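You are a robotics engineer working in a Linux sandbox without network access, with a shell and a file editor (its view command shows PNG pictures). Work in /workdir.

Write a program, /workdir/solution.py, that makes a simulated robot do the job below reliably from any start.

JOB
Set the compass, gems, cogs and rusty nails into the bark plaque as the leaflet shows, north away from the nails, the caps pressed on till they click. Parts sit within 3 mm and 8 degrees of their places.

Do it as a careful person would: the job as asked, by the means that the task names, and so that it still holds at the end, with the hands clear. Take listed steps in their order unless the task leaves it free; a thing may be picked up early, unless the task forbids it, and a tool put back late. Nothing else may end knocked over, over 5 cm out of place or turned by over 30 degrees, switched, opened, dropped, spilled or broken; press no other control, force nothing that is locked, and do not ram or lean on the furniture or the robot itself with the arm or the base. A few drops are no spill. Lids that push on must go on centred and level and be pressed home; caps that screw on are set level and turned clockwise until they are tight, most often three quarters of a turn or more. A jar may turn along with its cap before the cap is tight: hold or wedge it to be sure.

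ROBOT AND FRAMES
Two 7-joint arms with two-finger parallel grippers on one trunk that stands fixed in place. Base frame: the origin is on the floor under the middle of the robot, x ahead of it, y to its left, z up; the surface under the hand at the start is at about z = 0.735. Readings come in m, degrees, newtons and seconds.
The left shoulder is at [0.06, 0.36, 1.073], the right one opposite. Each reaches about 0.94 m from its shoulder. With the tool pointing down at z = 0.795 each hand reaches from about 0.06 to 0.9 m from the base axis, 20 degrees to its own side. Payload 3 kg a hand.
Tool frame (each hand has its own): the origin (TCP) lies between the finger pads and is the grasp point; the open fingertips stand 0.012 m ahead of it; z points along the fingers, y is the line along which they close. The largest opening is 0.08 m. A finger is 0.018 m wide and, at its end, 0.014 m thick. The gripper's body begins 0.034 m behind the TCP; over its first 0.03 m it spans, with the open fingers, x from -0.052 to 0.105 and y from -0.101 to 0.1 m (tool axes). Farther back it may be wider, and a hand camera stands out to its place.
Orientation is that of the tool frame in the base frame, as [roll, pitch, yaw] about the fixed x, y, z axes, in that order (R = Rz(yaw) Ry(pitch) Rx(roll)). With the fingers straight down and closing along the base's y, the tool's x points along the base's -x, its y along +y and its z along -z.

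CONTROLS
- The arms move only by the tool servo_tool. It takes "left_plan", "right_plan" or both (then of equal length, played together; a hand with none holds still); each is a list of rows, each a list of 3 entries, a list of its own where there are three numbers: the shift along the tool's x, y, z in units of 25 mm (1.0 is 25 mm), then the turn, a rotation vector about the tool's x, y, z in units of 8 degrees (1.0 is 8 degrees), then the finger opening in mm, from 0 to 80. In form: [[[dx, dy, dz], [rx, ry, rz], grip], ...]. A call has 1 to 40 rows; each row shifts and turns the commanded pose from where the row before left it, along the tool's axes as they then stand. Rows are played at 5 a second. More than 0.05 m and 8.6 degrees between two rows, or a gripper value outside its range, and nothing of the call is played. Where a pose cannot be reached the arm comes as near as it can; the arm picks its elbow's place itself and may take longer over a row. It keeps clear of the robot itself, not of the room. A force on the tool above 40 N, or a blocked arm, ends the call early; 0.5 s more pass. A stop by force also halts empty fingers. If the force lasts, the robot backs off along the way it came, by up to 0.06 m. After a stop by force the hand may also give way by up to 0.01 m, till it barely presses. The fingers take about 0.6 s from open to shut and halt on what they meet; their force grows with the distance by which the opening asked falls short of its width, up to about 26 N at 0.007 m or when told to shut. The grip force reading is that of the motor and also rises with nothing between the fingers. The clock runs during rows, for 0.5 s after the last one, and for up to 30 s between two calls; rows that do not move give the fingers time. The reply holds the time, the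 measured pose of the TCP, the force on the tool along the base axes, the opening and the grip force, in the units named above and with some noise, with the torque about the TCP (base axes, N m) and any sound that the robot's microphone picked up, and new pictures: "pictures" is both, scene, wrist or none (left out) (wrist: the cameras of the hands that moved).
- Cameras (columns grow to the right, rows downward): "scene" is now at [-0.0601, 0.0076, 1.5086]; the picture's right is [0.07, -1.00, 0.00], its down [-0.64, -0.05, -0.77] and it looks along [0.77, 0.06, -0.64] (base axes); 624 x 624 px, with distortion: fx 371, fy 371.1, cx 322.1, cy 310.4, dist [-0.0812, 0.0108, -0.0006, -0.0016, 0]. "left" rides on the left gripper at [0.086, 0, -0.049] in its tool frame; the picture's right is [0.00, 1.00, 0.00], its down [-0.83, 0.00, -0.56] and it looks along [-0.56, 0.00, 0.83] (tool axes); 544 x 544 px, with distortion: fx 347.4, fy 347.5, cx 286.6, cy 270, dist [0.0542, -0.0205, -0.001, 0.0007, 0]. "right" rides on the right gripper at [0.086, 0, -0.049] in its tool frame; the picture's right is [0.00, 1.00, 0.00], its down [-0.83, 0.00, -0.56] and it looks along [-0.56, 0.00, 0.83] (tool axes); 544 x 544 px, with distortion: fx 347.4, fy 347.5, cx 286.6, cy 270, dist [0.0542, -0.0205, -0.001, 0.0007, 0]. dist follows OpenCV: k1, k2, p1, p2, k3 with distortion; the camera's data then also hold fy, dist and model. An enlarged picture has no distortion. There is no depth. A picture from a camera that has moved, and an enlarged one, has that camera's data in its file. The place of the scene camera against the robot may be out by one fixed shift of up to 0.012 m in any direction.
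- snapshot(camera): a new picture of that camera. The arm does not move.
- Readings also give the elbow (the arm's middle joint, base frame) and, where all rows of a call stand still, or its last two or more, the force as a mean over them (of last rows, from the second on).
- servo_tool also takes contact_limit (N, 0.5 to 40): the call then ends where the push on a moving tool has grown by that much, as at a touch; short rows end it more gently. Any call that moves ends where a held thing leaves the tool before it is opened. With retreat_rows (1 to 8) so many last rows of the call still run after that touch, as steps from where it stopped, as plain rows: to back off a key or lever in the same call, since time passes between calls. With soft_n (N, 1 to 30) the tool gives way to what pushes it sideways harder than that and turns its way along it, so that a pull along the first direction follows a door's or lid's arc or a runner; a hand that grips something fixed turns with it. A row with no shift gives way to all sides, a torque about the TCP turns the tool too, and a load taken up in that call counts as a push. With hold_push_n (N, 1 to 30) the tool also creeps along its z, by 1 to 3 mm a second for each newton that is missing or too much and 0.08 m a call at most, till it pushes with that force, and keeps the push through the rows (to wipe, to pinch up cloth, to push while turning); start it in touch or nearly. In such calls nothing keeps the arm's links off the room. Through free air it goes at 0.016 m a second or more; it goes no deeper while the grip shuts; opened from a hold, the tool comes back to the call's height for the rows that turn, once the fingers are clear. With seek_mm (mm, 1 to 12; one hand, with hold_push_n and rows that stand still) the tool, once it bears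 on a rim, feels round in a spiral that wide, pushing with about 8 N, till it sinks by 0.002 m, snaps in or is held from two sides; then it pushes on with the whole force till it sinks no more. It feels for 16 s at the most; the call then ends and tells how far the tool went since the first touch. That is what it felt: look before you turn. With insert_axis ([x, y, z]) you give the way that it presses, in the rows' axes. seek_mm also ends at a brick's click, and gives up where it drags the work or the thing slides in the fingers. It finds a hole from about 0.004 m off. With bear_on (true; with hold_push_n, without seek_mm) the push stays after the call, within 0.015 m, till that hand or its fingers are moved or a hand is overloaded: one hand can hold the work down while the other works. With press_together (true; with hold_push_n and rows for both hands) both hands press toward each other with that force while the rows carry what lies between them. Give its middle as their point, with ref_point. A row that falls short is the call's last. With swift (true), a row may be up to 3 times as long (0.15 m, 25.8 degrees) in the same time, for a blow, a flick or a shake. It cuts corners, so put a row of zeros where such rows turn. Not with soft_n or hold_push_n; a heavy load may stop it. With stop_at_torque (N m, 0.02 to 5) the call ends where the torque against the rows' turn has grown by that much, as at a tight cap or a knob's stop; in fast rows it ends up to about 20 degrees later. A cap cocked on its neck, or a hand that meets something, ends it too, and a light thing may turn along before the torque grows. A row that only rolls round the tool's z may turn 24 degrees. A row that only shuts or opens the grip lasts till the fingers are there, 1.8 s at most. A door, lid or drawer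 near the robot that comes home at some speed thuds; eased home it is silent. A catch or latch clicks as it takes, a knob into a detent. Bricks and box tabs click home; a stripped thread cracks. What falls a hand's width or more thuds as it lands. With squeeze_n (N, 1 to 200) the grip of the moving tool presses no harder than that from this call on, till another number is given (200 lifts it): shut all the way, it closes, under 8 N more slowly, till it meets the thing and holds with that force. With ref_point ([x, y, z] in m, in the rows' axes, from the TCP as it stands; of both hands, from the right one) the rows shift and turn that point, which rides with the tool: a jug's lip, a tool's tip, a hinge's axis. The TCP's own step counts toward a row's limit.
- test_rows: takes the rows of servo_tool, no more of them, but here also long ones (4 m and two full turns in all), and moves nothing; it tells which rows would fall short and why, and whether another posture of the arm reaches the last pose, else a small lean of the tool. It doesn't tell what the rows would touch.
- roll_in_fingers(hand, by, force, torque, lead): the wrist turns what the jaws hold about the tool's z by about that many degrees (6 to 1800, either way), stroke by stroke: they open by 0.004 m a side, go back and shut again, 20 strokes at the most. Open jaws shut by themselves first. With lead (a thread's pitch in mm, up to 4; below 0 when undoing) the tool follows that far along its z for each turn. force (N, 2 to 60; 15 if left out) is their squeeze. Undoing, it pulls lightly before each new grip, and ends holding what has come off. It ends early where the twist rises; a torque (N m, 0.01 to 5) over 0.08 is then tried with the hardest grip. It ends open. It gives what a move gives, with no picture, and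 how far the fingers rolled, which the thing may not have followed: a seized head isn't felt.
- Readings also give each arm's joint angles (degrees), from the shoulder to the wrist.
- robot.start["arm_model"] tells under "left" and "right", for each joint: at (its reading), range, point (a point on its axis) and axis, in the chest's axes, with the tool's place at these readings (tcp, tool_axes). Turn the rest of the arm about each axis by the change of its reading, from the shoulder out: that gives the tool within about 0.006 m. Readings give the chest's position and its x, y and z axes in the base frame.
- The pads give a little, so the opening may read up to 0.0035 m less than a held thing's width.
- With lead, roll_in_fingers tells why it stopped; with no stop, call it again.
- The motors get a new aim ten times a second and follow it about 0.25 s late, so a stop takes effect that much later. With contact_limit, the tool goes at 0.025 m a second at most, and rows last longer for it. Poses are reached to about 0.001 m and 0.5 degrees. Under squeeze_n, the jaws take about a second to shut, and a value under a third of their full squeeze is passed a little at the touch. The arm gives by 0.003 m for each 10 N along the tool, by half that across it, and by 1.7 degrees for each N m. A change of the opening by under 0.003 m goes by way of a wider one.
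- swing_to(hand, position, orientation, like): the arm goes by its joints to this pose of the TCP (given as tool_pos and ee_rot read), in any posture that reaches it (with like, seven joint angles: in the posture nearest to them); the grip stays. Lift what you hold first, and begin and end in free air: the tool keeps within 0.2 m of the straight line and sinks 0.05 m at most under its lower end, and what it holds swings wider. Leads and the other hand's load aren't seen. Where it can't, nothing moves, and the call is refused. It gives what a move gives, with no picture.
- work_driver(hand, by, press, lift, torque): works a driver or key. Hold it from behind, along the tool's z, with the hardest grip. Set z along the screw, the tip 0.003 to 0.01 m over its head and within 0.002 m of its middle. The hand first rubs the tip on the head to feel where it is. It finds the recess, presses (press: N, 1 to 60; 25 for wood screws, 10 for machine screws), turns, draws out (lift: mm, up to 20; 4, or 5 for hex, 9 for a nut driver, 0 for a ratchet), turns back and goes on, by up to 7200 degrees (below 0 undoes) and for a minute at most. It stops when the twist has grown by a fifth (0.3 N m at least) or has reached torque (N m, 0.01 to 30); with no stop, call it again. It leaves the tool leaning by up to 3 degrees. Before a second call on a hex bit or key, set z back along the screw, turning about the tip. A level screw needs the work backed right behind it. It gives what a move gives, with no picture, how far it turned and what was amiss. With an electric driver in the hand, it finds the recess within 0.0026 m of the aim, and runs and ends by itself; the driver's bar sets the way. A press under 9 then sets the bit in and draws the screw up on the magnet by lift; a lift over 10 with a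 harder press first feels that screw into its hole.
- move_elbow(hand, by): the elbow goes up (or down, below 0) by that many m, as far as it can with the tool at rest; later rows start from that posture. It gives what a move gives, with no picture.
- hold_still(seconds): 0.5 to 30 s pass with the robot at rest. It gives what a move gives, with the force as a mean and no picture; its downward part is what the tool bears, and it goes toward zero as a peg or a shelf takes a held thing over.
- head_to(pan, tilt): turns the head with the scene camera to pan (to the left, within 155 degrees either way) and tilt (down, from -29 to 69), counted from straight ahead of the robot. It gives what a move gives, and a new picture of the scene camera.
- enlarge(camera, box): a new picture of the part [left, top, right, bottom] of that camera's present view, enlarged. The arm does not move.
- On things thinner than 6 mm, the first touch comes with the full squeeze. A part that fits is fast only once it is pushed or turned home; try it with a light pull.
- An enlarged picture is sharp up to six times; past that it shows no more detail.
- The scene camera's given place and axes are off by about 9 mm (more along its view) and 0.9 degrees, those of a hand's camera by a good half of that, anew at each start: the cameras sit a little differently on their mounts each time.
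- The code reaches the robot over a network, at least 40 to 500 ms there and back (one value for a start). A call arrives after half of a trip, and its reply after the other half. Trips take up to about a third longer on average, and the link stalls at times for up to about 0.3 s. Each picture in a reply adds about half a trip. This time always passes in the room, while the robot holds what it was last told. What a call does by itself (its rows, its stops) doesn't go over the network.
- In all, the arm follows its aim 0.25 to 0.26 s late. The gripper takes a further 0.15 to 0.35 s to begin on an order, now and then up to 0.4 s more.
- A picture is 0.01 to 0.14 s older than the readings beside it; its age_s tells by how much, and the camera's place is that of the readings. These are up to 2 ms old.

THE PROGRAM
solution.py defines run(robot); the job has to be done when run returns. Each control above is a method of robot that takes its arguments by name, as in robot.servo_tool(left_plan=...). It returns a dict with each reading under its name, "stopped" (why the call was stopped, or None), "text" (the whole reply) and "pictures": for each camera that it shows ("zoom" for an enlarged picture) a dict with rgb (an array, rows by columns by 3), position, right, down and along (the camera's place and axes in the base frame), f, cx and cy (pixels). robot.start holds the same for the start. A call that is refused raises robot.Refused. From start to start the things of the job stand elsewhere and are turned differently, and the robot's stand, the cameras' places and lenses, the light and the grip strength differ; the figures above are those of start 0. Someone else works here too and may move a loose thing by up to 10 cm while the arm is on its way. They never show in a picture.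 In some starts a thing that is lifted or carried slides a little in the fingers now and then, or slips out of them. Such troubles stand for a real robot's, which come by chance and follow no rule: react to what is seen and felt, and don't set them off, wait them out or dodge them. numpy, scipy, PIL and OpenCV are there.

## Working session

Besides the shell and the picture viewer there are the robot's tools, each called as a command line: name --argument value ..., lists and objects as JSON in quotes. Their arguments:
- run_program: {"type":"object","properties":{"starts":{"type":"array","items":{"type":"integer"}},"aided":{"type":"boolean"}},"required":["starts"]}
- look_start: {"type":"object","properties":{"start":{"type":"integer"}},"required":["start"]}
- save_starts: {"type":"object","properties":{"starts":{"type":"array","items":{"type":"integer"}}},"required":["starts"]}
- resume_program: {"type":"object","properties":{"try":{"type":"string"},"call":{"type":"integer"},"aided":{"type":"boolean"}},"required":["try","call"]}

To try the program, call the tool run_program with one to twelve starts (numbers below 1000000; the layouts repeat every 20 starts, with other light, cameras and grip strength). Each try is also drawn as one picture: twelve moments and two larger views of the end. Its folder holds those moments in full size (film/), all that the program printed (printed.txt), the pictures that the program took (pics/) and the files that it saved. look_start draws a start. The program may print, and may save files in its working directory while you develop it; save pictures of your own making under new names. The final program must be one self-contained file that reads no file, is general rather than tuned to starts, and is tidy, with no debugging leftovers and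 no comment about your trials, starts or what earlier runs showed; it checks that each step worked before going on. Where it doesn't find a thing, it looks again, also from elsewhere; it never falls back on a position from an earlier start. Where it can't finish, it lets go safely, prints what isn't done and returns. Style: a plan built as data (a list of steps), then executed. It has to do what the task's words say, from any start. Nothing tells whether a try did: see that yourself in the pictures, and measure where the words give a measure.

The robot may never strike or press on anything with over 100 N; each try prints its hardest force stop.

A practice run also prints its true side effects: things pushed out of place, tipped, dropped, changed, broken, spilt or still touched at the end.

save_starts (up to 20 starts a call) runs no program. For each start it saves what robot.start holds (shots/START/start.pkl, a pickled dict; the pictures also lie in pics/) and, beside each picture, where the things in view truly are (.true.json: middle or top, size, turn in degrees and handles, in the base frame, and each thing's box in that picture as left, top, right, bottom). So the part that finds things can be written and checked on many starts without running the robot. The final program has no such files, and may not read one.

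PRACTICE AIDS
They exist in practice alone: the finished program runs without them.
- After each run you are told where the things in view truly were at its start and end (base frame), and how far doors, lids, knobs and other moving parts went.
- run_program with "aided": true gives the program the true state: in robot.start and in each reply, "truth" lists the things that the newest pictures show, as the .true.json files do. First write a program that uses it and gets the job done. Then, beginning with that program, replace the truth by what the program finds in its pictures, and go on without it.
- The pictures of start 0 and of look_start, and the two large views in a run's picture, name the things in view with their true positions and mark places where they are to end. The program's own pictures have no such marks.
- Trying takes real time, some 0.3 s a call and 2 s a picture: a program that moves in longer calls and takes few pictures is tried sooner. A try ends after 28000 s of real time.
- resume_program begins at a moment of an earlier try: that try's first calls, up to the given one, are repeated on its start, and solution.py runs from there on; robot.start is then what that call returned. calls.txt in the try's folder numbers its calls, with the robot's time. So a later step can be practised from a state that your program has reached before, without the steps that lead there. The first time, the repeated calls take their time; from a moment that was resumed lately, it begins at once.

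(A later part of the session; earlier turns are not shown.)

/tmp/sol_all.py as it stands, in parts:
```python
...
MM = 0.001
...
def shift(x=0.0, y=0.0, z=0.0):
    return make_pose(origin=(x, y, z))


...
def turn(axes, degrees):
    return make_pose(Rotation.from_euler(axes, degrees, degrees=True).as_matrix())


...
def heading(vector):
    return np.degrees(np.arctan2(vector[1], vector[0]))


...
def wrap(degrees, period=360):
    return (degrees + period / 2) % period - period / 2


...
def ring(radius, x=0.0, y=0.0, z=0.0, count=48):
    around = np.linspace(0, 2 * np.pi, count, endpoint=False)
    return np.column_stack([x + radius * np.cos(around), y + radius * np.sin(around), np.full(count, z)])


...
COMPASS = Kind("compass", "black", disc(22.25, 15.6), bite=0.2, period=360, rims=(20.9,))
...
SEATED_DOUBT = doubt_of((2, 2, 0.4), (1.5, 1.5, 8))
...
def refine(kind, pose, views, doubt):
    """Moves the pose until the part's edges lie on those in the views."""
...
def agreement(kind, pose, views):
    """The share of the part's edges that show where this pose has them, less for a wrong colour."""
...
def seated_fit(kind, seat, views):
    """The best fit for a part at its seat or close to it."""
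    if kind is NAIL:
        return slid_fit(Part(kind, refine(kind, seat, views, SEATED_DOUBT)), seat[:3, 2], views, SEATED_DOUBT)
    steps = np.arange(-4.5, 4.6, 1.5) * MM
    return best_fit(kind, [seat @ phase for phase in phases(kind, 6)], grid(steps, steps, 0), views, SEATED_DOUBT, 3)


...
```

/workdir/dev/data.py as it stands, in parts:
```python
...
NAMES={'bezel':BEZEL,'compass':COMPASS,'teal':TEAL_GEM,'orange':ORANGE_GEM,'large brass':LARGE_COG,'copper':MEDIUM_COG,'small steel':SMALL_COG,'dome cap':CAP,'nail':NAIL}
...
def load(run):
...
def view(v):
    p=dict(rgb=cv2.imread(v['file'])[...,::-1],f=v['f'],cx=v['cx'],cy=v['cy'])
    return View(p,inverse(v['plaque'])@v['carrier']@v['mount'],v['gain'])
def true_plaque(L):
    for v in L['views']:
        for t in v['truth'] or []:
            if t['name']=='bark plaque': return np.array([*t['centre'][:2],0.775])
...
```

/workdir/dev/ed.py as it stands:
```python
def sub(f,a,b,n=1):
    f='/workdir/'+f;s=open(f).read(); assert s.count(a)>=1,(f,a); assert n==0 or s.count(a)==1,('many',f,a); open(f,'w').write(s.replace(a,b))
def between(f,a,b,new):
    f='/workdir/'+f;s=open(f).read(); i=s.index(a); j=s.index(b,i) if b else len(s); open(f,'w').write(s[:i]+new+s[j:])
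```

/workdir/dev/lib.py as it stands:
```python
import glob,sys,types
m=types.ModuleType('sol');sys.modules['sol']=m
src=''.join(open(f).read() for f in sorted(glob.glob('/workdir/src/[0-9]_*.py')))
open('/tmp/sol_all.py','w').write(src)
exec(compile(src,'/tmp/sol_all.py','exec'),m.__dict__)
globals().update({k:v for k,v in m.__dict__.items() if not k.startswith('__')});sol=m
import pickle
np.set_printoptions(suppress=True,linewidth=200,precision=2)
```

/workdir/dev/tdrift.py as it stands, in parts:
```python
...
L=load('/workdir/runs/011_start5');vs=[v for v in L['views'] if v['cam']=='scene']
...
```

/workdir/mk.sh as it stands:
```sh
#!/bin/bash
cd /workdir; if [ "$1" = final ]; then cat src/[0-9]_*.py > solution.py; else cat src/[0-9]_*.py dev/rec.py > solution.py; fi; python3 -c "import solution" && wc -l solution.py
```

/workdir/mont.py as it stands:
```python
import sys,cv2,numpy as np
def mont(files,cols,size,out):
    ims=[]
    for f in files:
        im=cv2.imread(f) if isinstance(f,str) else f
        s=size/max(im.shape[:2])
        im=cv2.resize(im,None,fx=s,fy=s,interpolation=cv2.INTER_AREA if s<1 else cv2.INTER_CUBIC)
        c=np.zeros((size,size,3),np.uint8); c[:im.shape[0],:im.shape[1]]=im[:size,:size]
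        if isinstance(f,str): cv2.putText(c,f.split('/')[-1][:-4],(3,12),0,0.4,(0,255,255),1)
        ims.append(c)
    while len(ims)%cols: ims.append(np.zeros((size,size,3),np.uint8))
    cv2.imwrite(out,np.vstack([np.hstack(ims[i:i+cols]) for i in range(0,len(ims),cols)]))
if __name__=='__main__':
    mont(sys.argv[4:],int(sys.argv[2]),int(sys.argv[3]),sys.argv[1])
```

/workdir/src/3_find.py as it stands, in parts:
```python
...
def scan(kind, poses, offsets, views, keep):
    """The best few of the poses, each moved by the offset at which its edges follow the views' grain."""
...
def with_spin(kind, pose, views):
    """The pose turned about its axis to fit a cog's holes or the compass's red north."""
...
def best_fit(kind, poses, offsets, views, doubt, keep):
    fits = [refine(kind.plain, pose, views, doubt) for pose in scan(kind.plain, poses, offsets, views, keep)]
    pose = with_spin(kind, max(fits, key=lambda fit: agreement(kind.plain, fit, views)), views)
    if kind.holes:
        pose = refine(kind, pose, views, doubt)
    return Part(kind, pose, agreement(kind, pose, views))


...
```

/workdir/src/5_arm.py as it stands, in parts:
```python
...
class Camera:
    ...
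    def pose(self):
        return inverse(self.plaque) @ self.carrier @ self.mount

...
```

View /workdir/z.png

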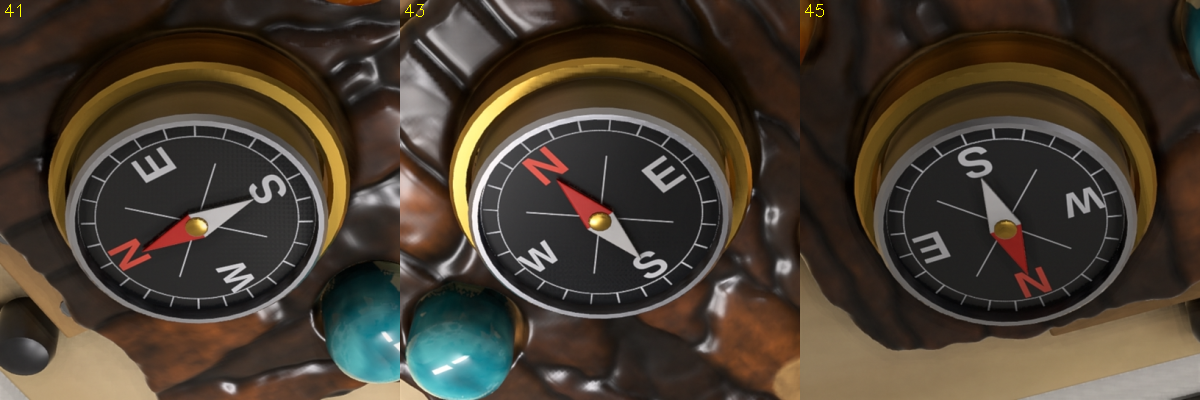

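```bash
cd /workdir/dev && cat > tseat.py <<'E'
from data import *
import re
from multiprocessing import Pool
K={k.name:k for k in NAMES.values()}
def f(r):
    cv2.setNumThreads(1);L=load(r);tp=true_plaque(L);out=[]
    V={v['i']:v for v in L['views']}
    for l in open(r+'/trace.txt'):
        m=re.match(r'< seated_fit (.*?) \[(.*?)\] T(\d+) yaw(-?\d+) s([\d.]+) \| err \[(.*?)\] T(\d+) yaw(\S+) off \[(.*?)\] .* z(\d+)\]',l)
        if not m or m[1]=='nail' or int(m[7])>5: continue
        a=lambda s:np.array([float(x) for x in s.split()])*MM
        if np.linalg.norm(a(m[6]))>.006: continue
        k=K[m[1]];v=V[int(m[10])]
        if v['cam']=='scene' and 'review' not in v['by'] or v['cam']!='scene' and np.linalg.norm(v['middle']-a(m[2]))>.01: continue
        seat=shift(*(a(m[2])-a(m[9])))@turn('z',-90);true=a(m[2])-a(m[6])
        p=seated_fit(k,seat,[view(v)])
        q=refine(k,shift(*true)@turn('z',float(m[8])),[view(v)],SEATED_DOUBT)
        out.append((r[-11:],m[1],v['cam'][0]+m[10],np.linalg.norm(p.middle-true)*1e3,p.tilt,abs(wrap(heading(p.pose[:3,0])-float(m[8]),k.period)) if k.period else 0,p.score,np.linalg.norm(q[:3,3]-true)*1e3,agreement(k,q,[view(v)])))
    return out
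with Pool(2) as p: R=sum(p.map(f,sorted(glob.glob('/workdir/runs/012_*')+glob.glob('/workdir/runs/02[014]_*'))),[])
for x in R:
    if x[3]>1.7 or x[4]>3.5 or x[5]>3 or x[6]<.4: print(*x[:3],np.round(x[3:],2))
for k in K:
  for c in (0,1):
    S=[x[3:] for x in R if x[1]==k and (x[2][0]=='s')==c]
    if S: print(k,c,len(S),np.mean(S,0))
E
python3 tseat.py
```

```text
/012_start4 compass r50 [2.2  0.81 5.55 0.54 0.39 0.76]
/012_start6 teal gem s121 [1.77 0.17 0.   0.75 1.69 0.73]
/012_start7 orange gem s122 [1.83 0.2  0.   0.69 1.73 0.68]
020_start22 compass r47 [2.26 1.24 7.79 0.58 0.86 0.79]
020_start32 compass r41 [1.68 1.99 5.16 0.6  0.33 0.79]
021_start23 orange gem r33 [2.02 0.08 0.   0.67 1.96 0.67]
021_start30 teal gem s116 [1.75 0.05 0.   0.75 1.7  0.75]
021_start37 cap s126 [1.71 0.36 0.   0.86 0.99 0.88]
024_start34 compass r41 [1.84 0.6  7.5  0.62 0.25 0.77]
024_start34 compass r43 [1.4  2.09 5.21 0.53 0.77 0.79]
024_start34 cap s113 [1.73 0.14 0.   0.88 1.2  0.89]
024_start38 compass l46 [1.35 3.61 3.68 0.71 0.62 0.76]
brass bezel 0 22 [0.71 0.4  0.   0.73 0.61 0.75]
compass 0 26 [0.91 1.2  1.63 0.72 0.55 0.77]
compass 1 23 [0.57 1.75 0.38 0.74 0.46 0.74]
teal gem 0 22 [0.86 0.15 0.   0.69 0.83 0.69]
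teal gem 1 24 [1.19 0.15 0.   0.75 1.1  0.74]
orange gem 0 23 [1.07 0.19 0.   0.67 0.98 0.68]
orange gem 1 24 [1.22 0.19 0.   0.71 1.09 0.72]
large cog 0 22 [0.54 0.14 0.18 0.92 0.52 0.92]
medium cog 0 26 [0.54 0.35 0.18 0.85 0.51 0.85]
small cog 0 23 [0.67 0.63 0.19 0.86 0.66 0.85]
small cog 1 4 [0.31 1.91 0.48 0.75 0.28 0.74]
cap 1 65 [1.11 0.31 0.   0.78 0.53 0.78]
```

```bash
cd /workdir/dev && python3 - <<'E'
from ed import *
f='src/3_find.py'
between(f,'def best_fit(','    if kind.holes:\n        pose = refine','''def best_fit(kind, poses, offsets, views, doubt, keep):
    def best_of(starts):
        fits = [refine(kind.plain, start, views, doubt) for start in starts]
        return max(fits, key=lambda fit: agreement(kind.plain, fit, views))

    pose = best_of(scan(kind.plain, poses, offsets, views, keep))
    if kind is COMPASS:     # the fit may have taken one edge of its narrow rim for the other
        ways = np.clip(doubt[:3, :3], -1.4 * MM, 1.4 * MM)
        pose = best_of([pose] + [shift(*ways @ way) @ pose for way in ring(1, count=6)])
    pose = with_spin(kind, pose, views)
''')
E
grep -n "def best_fit" -A18 ../src/3_find.py; python3 tseat.py | grep compass; python3 theld.py | grep -E "compass|^2[0-9]+ "
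```

```text
115:def best_fit(kind, poses, offsets, views, doubt, keep):
116-    def best_of(starts):
117-        fits = [refine(kind.plain, start, views, doubt) for start in starts]
118-        return max(fits, key=lambda fit: agreement(kind.plain, fit, views))
119-
120-    pose = best_of(scan(kind.plain, poses, offsets, views, keep))
121-    if kind is COMPASS:     # the fit may have taken one edge of its narrow rim for the other
122-        ways = np.clip(doubt[:3, :3], -1.4 * MM, 1.4 * MM)
123-        pose = best_of([pose] + [shift(*ways @ way) @ pose for way in ring(1, count=6)])
124-    pose = with_spin(kind, pose, views)
125-    if kind.holes:
126-        pose = refine(kind, pose, views, doubt)
127-    return Part(kind, pose, agreement(kind, pose, views))
128-
129-
130-def phases(kind, count):
131-    return [turn("z", 360 * k / count / kind.teeth) for k in range(count)] if kind.teeth else [np.eye(4)]
132-
133-
/012_start7 compass r60 [1.76 3.18 4.49 0.76 1.1  0.74]
compass 0 26 [0.64 1.13 0.47 0.77 0.55 0.77]
compass 1 23 [0.6  2.33 0.39 0.74 0.46 0.74]
/012_start0 compass 54 [1.5 1.4 0.4 0.7 1.3 0. ]
/012_start4 compass 47 [1.5 1.3 0.3 0.8 1.3 0.7]
020_start22 compass 44 [2.  1.7 0.5 0.8 1.7 0.7]
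020_start32 compass 38 [2.2 1.2 0.2 0.8 1.5 0.2]
020_start32 compass 40 [1.5 1.6 0.2 0.8 1.6 0.3]
020_start36 compass 38 [1.9 1.2 0.3 0.8 1.2 0.3]
020_start36 compass 40 [1.2 1.3 0.2 0.8 1.3 0.3]
224 [0.89 0.83 0.22 0.78 0.9  0.45]
```

```bash
cd /workdir && ./mk.sh
```

```text
1888 solution.py
```

run_program --starts '[33,44,41,46,47,49]' --aided true

```text
start 33: the program ran to its end; ended at 676 s after 503 calls; force stops 0; side effects: none; picture: runs/026_start33/film.png
truly, at the start (base frame, m): brass bezel middle [0.624, -0.062, 0.759], turned 16.0 degrees; large compass middle [0.664, -0.212, 0.761], turned 157.0 degrees; teal resin gem middle [0.488, -0.162, 0.762], turned -117.0 degrees; orange resin gem middle [0.766, 0.007, 0.762], turned -172.0 degrees; large brass cog middle [0.626, 0.177, 0.757], turned -105.0 degrees; medium copper cog middle [0.509, -0.219, 0.757], turned 6.0 degrees; small steel cog middle [0.725, -0.043, 0.757], turned 15.0 degrees; long rusty nail middle [0.602, 0.275, 0.768], turned -90.0 degrees; long rusty nail middle [0.65, 0.275, 0.768], turned -90.0 degrees; long rusty nail middle [0.698, 0.275, 0.768], turned -90.0 degrees; black dome cap middle [0.74, 0.353, 0.76], turned 121.0 degrees; black dome cap middle [0.767, 0.134, 0.76], turned 43.0 degrees; black dome cap middle [0.763, 0.228, 0.76], turned -105.0 degrees; bark plaque middle [0.622, 0.075, 0.772], turned -90.0 degrees; plaque work board middle [0.627, 0.075, 0.751], turned -90.0 degrees; folded blue t-shirt middle [0.664, -0.474, 0.764], turned -89.0 degrees
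truly, at the end (base frame, m): brass bezel middle [0.695, 0.062, 0.776], turned 16.0 degrees; large compass middle [0.695, 0.062, 0.784], turned -89.0 degrees; teal resin gem middle [0.681, 0.111, 0.779], turned -124.0 degrees; orange resin gem middle [0.65, 0.034, 0.779], turned -172.0 degrees; large brass cog middle [0.631, 0.103, 0.779], turned -90.0 degrees; medium copper cog middle [0.622, 0.063, 0.779], turned -90.0 degrees; small steel cog middle [0.606, 0.036, 0.779], turned -10.0 degrees; long rusty nail middle [0.552, 0.069, 0.775], turned -90.0 degrees; long rusty nail middle [0.573, 0.077, 0.775], turned 90.0 degrees; long rusty nail middle [0.53, 0.077, 0.775], turned 90.0 degrees; black dome cap middle [0.631, 0.102, 0.79], turned 102.0 degrees; black dome cap middle [0.606, 0.036, 0.79], turned -12.0 degrees; black dome cap middle [0.622, 0.063, 0.79], turned -142.0 degrees; blue work t-shirt middle [0.629, 0.602, 0.785], its own corners (two of the hem, then the upper outer ends) [[0.586, 0.503, 0.741], [0.604, 0.535, 0.74], [0.669, 0.505, 0.769], [0.654, 0.505, 0.743]], the middle of its top edge [0.65, 0.66, 0.818], 12% lying open; washing basket middle [0.635, 0.605, 0.777], turned -180.0 degrees; folded blue t-shirt middle [0.664, -0.474, 0.764], turned -89.0 degrees
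teal gem into its pocket: the teal gem is no longer where it was
large cog onto its pin: the large cog slipped out of the fingers
nail into the south groove: the left arm stopped in row 10 (left hand): the held thing left the tool; the commanded pose is now the measured one
The plaque is complete.

start 44: the program ran to its end; ended at 909 s after 615 calls; force stops 0; side effects: none; picture: runs/026_start44/film.png
truly, at the start (base frame, m): brass bezel middle [0.587, -0.141, 0.759], turned 176.0 degrees; large compass middle [0.762, -0.055, 0.761], turned 81.0 degrees; teal resin gem middle [0.591, 0.211, 0.762], turned -163.0 degrees; orange resin gem middle [0.561, 0.169, 0.762], turned 142.0 degrees; large brass cog middle [0.489, 0.02, 0.739], turned -106.0 degrees; medium copper cog middle [0.792, -0.206, 0.757], turned -155.0 degrees; small steel cog middle [0.68, -0.079, 0.757], turned -171.0 degrees; long rusty nail middle [0.652, 0.275, 0.768], turned -90.0 degrees; long rusty nail middle [0.7, 0.275, 0.768], turned -90.0 degrees; long rusty nail middle [0.748, 0.275, 0.768], turned -90.0 degrees; black dome cap middle [0.496, -0.09, 0.742], turned -50.0 degrees; black dome cap middle [0.854, 0.043, 0.743], turned 162.0 degrees; black dome cap middle [0.704, 0.162, 0.76], turned -60.0 degrees; bark plaque middle [0.672, 0.075, 0.772], turned -90.0 degrees; plaque work board middle [0.677, 0.075, 0.751], turned -90.0 degrees; plaque leaflet middle [0.958, 0.052, 0.868], turned -91.0 degrees
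truly, at the end (base frame, m): brass bezel middle [0.744, 0.064, 0.776], turned 173.0 degrees; large compass middle [0.745, 0.064, 0.784], turned -92.0 degrees; teal resin gem middle [0.73, 0.112, 0.779], turned -164.0 degrees; orange resin gem middle [0.699, 0.035, 0.779], turned 145.0 degrees; large brass cog middle [0.68, 0.104, 0.779], turned -90.0 degrees; medium copper cog middle [0.67, 0.064, 0.779], turned -90.0 degrees; small steel cog middle [0.655, 0.037, 0.779], turned -170.0 degrees; long rusty nail middle [0.601, 0.072, 0.775], turned -90.0 degrees; long rusty nail middle [0.622, 0.078, 0.775], turned 90.0 degrees; long rusty nail middle [0.58, 0.081, 0.775], turned 90.0 degrees; black dome cap middle [0.671, 0.064, 0.79], turned -51.0 degrees; black dome cap middle [0.654, 0.037, 0.79], turned -161.0 degrees; black dome cap middle [0.68, 0.104, 0.79], turned -45.0 degrees; blue work t-shirt middle [0.679, 0.601, 0.785], its own corners (two of the hem, then the upper outer ends) [[0.636, 0.503, 0.741], [0.655, 0.535, 0.74], [0.719, 0.505, 0.769], [0.704, 0.505, 0.743]], the middle of its top edge [0.701, 0.66, 0.818], 12% lying open; washing basket middle [0.685, 0.605, 0.777], turned 180.0 degrees; folded blue t-shirt middle [0.714, -0.474, 0.764], turned -89.0 degrees
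bezel into its pocket: the left arm stopped in row 4 (left hand): the held thing left the tool; the commanded pose is now the measured one
nail into the north groove: the nail slipped out of the fingers
The plaque is complete.

start 41: the program ran to its end; ended at 628 s after 458 calls; force stops 0; side effects: none; picture: runs/026_start41/film.png
truly, at the start (base frame, m): brass bezel middle [0.437, -0.079, 0.741], turned -25.0 degrees; large compass middle [0.693, -0.256, 0.761], turned 175.0 degrees; teal resin gem middle [0.657, -0.012, 0.762], turned -99.0 degrees; orange resin gem middle [0.768, -0.196, 0.762], turned -103.0 degrees; large brass cog middle [0.713, 0.254, 0.757], turned -82.0 degrees; medium copper cog middle [0.446, -0.15, 0.739], turned 160.0 degrees; small steel cog middle [0.622, -0.287, 0.757], turned 66.0 degrees; long rusty nail middle [0.602, 0.275, 0.768], turned -90.0 degrees; long rusty nail middle [0.65, 0.275, 0.768], turned -90.0 degrees; long rusty nail middle [0.698, 0.275, 0.768], turned -90.0 degrees; black dome cap middle [0.488, 0.071, 0.76], turned -168.0 degrees; black dome cap middle [0.486, 0.301, 0.76], turned -30.0 degrees; black dome cap middle [0.554, 0.199, 0.76], turned 55.0 degrees; bark plaque middle [0.622, 0.075, 0.772], turned -90.0 degrees; plaque work board middle [0.627, 0.075, 0.751], turned -90.0 degrees; folded blue t-shirt middle [0.664, -0.474, 0.764], turned -89.0 degrees
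truly, at the end (base frame, m): brass bezel middle [0.695, 0.064, 0.776], turned -78.0 degrees; large compass middle [0.694, 0.063, 0.784], turned -89.0 degrees; teal resin gem middle [0.68, 0.112, 0.779], turned -99.0 degrees; orange resin gem middle [0.651, 0.034, 0.779], turned -103.0 degrees; large brass cog middle [0.631, 0.103, 0.779], turned -90.0 degrees; medium copper cog middle [0.621, 0.064, 0.779], turned -90.0 degrees; small steel cog middle [0.606, 0.037, 0.779], turned 70.0 degrees; long rusty nail middle [0.573, 0.079, 0.775], turned 90.0 degrees; long rusty nail middle [0.531, 0.079, 0.775], turned 90.0 degrees; long rusty nail middle [0.552, 0.073, 0.775], turned -90.0 degrees; black dome cap middle [0.631, 0.103, 0.79], turned 139.0 degrees; black dome cap middle [0.622, 0.064, 0.79], turned -67.0 degrees; black dome cap middle [0.606, 0.037, 0.79], turned 19.0 degrees; blue work t-shirt middle [0.629, 0.601, 0.785], its own corners (two of the hem, then the upper outer ends) [[0.586, 0.503, 0.741], [0.605, 0.535, 0.74], [0.669, 0.505, 0.769], [0.654, 0.505, 0.743]], the middle of its top edge [0.651, 0.66, 0.818], 12% lying open; folded blue t-shirt middle [0.664, -0.474, 0.764], turned -89.0 degrees; washing basket middle [0.635, 0.605, 0.777], turned 180.0 degrees
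The plaque is complete.

start 46: the program ran to its end; ended at 1416 s after 1203 calls; force stops 0; side effects: none; picture: runs/026_start46/film.png
truly, at the start (base frame, m): brass bezel middle [0.602, -0.094, 0.759], turned 117.0 degrees; large compass middle [0.787, -0.235, 0.755], turned -35.0 degrees; teal resin gem middle [0.76, -0.166, 0.762], turned 53.0 degrees; orange resin gem middle [0.591, -0.34, 0.762], turned 50.0 degrees; large brass cog middle [0.523, -0.252, 0.757], turned 72.0 degrees; medium copper cog middle [0.466, 0.021, 0.749], turned -23.0 degrees; small steel cog middle [0.741, -0.113, 0.757], turned -7.0 degrees; long rusty nail middle [0.602, 0.225, 0.768], turned -90.0 degrees; long rusty nail middle [0.65, 0.225, 0.768], turned -90.0 degrees; long rusty nail middle [0.698, 0.225, 0.768], turned -90.0 degrees; black dome cap middle [0.467, -0.043, 0.742], turned 99.0 degrees; black dome cap middle [0.784, 0.12, 0.742], turned 91.0 degrees; black dome cap middle [0.753, 0.29, 0.76], turned 98.0 degrees; bark plaque middle [0.622, 0.025, 0.772], turned -90.0 degrees; plaque work board middle [0.627, 0.025, 0.751], turned -90.0 degrees; blue work t-shirt middle [0.629, 0.552, 0.785], its own corners (two of the hem, then the upper outer ends) [[0.586, 0.453, 0.741], [0.604, 0.485, 0.74], [0.669, 0.455, 0.769], [0.654, 0.455, 0.743]], the middle of its top edge [0.65, 0.61, 0.818], 12% lying open
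truly, at the end (base frame, m): brass bezel middle [0.695, 0.014, 0.776], turned 117.0 degrees; large compass middle [0.787, -0.235, 0.755], turned -34.0 degrees; teal resin gem middle [0.681, 0.063, 0.779], turned 52.0 degrees; orange resin gem middle [0.651, -0.015, 0.779], turned 50.0 degrees; large brass cog middle [0.63, 0.053, 0.779], turned -89.0 degrees; medium copper cog middle [0.622, 0.013, 0.779], turned -90.0 degrees; small steel cog middle [0.606, -0.014, 0.779], turned -9.0 degrees; long rusty nail middle [0.552, 0.022, 0.775], turned -90.0 degrees; long rusty nail middle [0.572, 0.028, 0.775], turned 90.0 degrees; long rusty nail middle [0.531, 0.028, 0.775], turned 90.0 degrees; black dome cap middle [0.622, 0.013, 0.79], turned 118.0 degrees; black dome cap middle [0.606, -0.014, 0.79], turned -44.0 degrees; black dome cap middle [0.631, 0.053, 0.79], turned 97.0 degrees; blue work t-shirt middle [0.629, 0.552, 0.785], its own corners (two of the hem, then the upper outer ends) [[0.586, 0.453, 0.741], [0.604, 0.485, 0.74], [0.669, 0.455, 0.769], [0.654, 0.455, 0.743]], the middle of its top edge [0.65, 0.61, 0.818], 12% lying open; washing basket middle [0.635, 0.555, 0.777], turned -180.0 degrees; folded blue t-shirt middle [0.664, -0.524, 0.764], turned -89.0 degrees
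compass into the bezel: the compass cannot be found
cap onto the pin of the small cog: the left hand finds no place to look from
cap onto the pin of the small cog: the left hand finds no place to look from
cap onto the pin of the small cog: the left hand finds no place to look from
cap onto the pin of the small cog: the left hand finds no place to look from
compass into the bezel: the left hand finds no place to look from
compass into the bezel: the left hand finds no place to look from
compass into the bezel: the left hand finds no place to look from
compass into the bezel: the left hand finds no place to look from
compass into the bezel: the left hand finds no place to look from
compass into the bezel: the left hand finds no place to look from
compass into the bezel: the left hand finds no place to look from
compass into the bezel: the left hand finds no place to look from
compass into the bezel: the left hand finds no place to look from
compass into the bezel: the left hand finds no place to look from
compass into the bezel: the left hand finds no place to look from
compass into the bezel: the left hand finds no place to look from
compass into the bezel: the left hand finds no place to look from
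compass into the bezel: the left hand finds no place to look from
compass into the bezel: the left hand finds no place to look from
compass into the bezel: the left hand finds no place to look from
compass into the bezel: the left hand finds no place to look from
compass into the bezel: the left hand finds no place to look from
compass into the bezel: the left hand finds no place to look from
compass into the bezel: the left hand finds no place to look from
compass into the bezel: the left hand finds no place to look from
compass into the bezel: the left hand finds no place to look from
compass into the bezel: the left hand finds no place to look from
compass into the bezel: the left hand finds no place to look from
Not done: compass into the bezel

start 47: the program ran to its end; ended at 633 s after 466 calls; force stops 0; side effects: none; picture: runs/026_start47/film.png
truly, at the start (base frame, m): brass bezel middle [0.809, -0.292, 0.759], turned -108.0 degrees; large compass middle [0.651, -0.425, 0.761], turned 174.0 degrees; teal resin gem middle [0.461, 0.11, 0.746], turned -88.0 degrees; orange resin gem middle [0.55, -0.354, 0.762], turned -97.0 degrees; large brass cog middle [0.775, -0.178, 0.757], turned -47.0 degrees; medium copper cog middle [0.533, -0.202, 0.757], turned -77.0 degrees; small steel cog middle [0.722, -0.279, 0.757], turned 155.0 degrees; long rusty nail middle [0.652, 0.125, 0.768], turned -90.0 degrees; long rusty nail middle [0.7, 0.125, 0.768], turned -90.0 degrees; long rusty nail middle [0.748, 0.125, 0.768], turned -90.0 degrees; black dome cap middle [0.713, 0.234, 0.76], turned -77.0 degrees; black dome cap middle [0.803, 0.132, 0.76], turned -91.0 degrees; black dome cap middle [0.563, 0.045, 0.76], turned 74.0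 degrees; blue work t-shirt middle [0.679, 0.451, 0.785], its own corners (two of the hem, then the upper outer ends) [[0.636, 0.353, 0.741], [0.655, 0.385, 0.74], [0.719, 0.355, 0.769], [0.704, 0.355, 0.743]], the middle of its top edge [0.701, 0.51, 0.818], 12% lying open; bark plaque middle [0.672, -0.075, 0.772], turned -90.0 degrees; washing basket middle [0.685, 0.455, 0.777], turned 180.0 degrees
truly, at the end (base frame, m): brass bezel middle [0.744, -0.088, 0.776], turned -90.0 degrees; large compass middle [0.744, -0.087, 0.784], turned -90.0 degrees; teal resin gem middle [0.729, -0.039, 0.779], turned 38.0 degrees; orange resin gem middle [0.7, -0.117, 0.779], turned -97.0 degrees; large brass cog middle [0.68, -0.047, 0.779], turned -90.0 degrees; medium copper cog middle [0.67, -0.087, 0.779], turned -90.0 degrees; small steel cog middle [0.655, -0.113, 0.779], turned 153.0 degrees; long rusty nail middle [0.601, -0.077, 0.775], turned -90.0 degrees; long rusty nail middle [0.622, -0.072, 0.775], turned 89.0 degrees; long rusty nail middle [0.58, -0.073, 0.775], turned 90.0 degrees; black dome cap middle [0.68, -0.047, 0.79], turned -94.0 degrees; black dome cap middle [0.655, -0.114, 0.79], turned 154.0 degrees; black dome cap middle [0.671, -0.087, 0.79], turned 74.0 degrees; blue work t-shirt middle [0.679, 0.451, 0.785], its own corners (two of the hem, then the upper outer ends) [[0.636, 0.353, 0.741], [0.655, 0.385, 0.74], [0.719, 0.355, 0.769], [0.704, 0.355, 0.743]], the middle of its top edge [0.701, 0.51, 0.818], 12% lying open; washing basket middle [0.685, 0.455, 0.777], turned 180.0 degrees; folded blue t-shirt middle [0.714, -0.624, 0.764], turned -89.0 degrees
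The plaque is complete.

start 49: the program ran to its end; ended at 689 s after 429 calls; force stops 0; side effects: none; picture: runs/026_start49/film.png
truly, at the start (base frame, m): brass bezel middle [0.747, -0.272, 0.759], turned -21.0 degrees; large compass middle [0.57, -0.366, 0.761], turned -149.0 degrees; teal resin gem middle [0.628, -0.379, 0.762], turned 73.0 degrees; orange resin gem middle [0.555, -0.219, 0.762], turned -112.0 degrees; large brass cog middle [0.701, -0.351, 0.757], turned -149.0 degrees; medium copper cog middle [0.651, -0.427, 0.757], turned 78.0 degrees; small steel cog middle [0.523, -0.137, 0.747], turned -90.0 degrees; long rusty nail middle [0.652, 0.125, 0.768], turned -90.0 degrees; long rusty nail middle [0.7, 0.125, 0.768], turned -90.0 degrees; long rusty nail middle [0.748, 0.125, 0.768], turned -90.0 degrees; black dome cap middle [0.734, 0.239, 0.76], turned 14.0 degrees; black dome cap middle [0.611, -0.159, 0.76], turned -69.0 degrees; black dome cap middle [0.57, 0.26, 0.76], turned -153.0 degrees; bark plaque middle [0.672, -0.075, 0.772], turned -90.0 degrees; blue work t-shirt middle [0.679, 0.451, 0.785], its own corners (two of the hem, then the upper outer ends) [[0.636, 0.353, 0.741], [0.655, 0.385, 0.74], [0.719, 0.355, 0.769], [0.704, 0.355, 0.743]], the middle of its top edge [0.701, 0.51, 0.818], 12% lying open; plaque work board middle [0.677, -0.075, 0.751], turned -90.0 degrees
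truly, at the end (base frame, m): brass bezel middle [0.743, -0.086, 0.776], turned -21.0 degrees; large compass middle [0.743, -0.086, 0.784], turned -90.0 degrees; teal resin gem middle [0.729, -0.038, 0.779], turned 72.0 degrees; orange resin gem middle [0.699, -0.115, 0.779], turned -129.0 degrees; large brass cog middle [0.679, -0.047, 0.779], turned -90.0 degrees; medium copper cog middle [0.67, -0.086, 0.779], turned -90.0 degrees; small steel cog middle [0.522, -0.137, 0.747], turned -90.0 degrees; long rusty nail middle [0.621, -0.072, 0.775], turned 90.0 degrees; long rusty nail middle [0.579, -0.072, 0.775], turned 90.0 degrees; long rusty nail middle [0.6, -0.077, 0.775], turned -90.0 degrees; black dome cap middle [0.679, -0.047, 0.79], turned 16.0 degrees; black dome cap middle [0.67, -0.086, 0.79], turned -72.0 degrees; black dome cap middle [0.569, 0.26, 0.76], turned -153.0 degrees; blue work t-shirt middle [0.679, 0.451, 0.785], its own corners (two of the hem, then the upper outer ends) [[0.636, 0.353, 0.741], [0.655, 0.385, 0.74], [0.719, 0.355, 0.769], [0.704, 0.355, 0.743]], the middle of its top edge [0.701, 0.51, 0.818], 12% lying open; washing basket middle [0.685, 0.455, 0.777], turned 180.0 degrees; folded blue t-shirt middle [0.714, -0.624, 0.764], turned -89.0 degrees
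small cog onto its pin: there is no way to take hold of the small cog
small cog onto its pin: there is no way to take hold of the small cog
small cog onto its pin: there is no way to take hold of the small cog
Not done: small cog onto its pin; cap onto the pin of the small cog
```

```bash
cd /workdir; ls; wc -l src/*; ls runs | tail -20; cat mk.sh
```

```text
dev
lay.py
mk.sh
mont.py
pics
runs
shots
solution.py
src
start0
z.png
  276 src/1_model.py
  210 src/2_vision.py
  293 src/3_find.py
   99 src/4_room.py
  254 src/5_arm.py
  197 src/6_grips.py
  465 src/7_job.py
 1794 total
021_start28
021_start30
021_start31
021_start32
021_start37
022_start30
023_start30
024_start20
024_start24
024_start33
024_start34
024_start38
024_start39
025_start33
026_start33
026_start41
026_start44
026_start46
026_start47
026_start49
#!/bin/bash
cd /workdir; if [ "$1" = final ]; then cat src/[0-9]_*.py > solution.py; else cat src/[0-9]_*.py dev/rec.py > solution.py; fi; python3 -c "import solution" && wc -l solution.py
```

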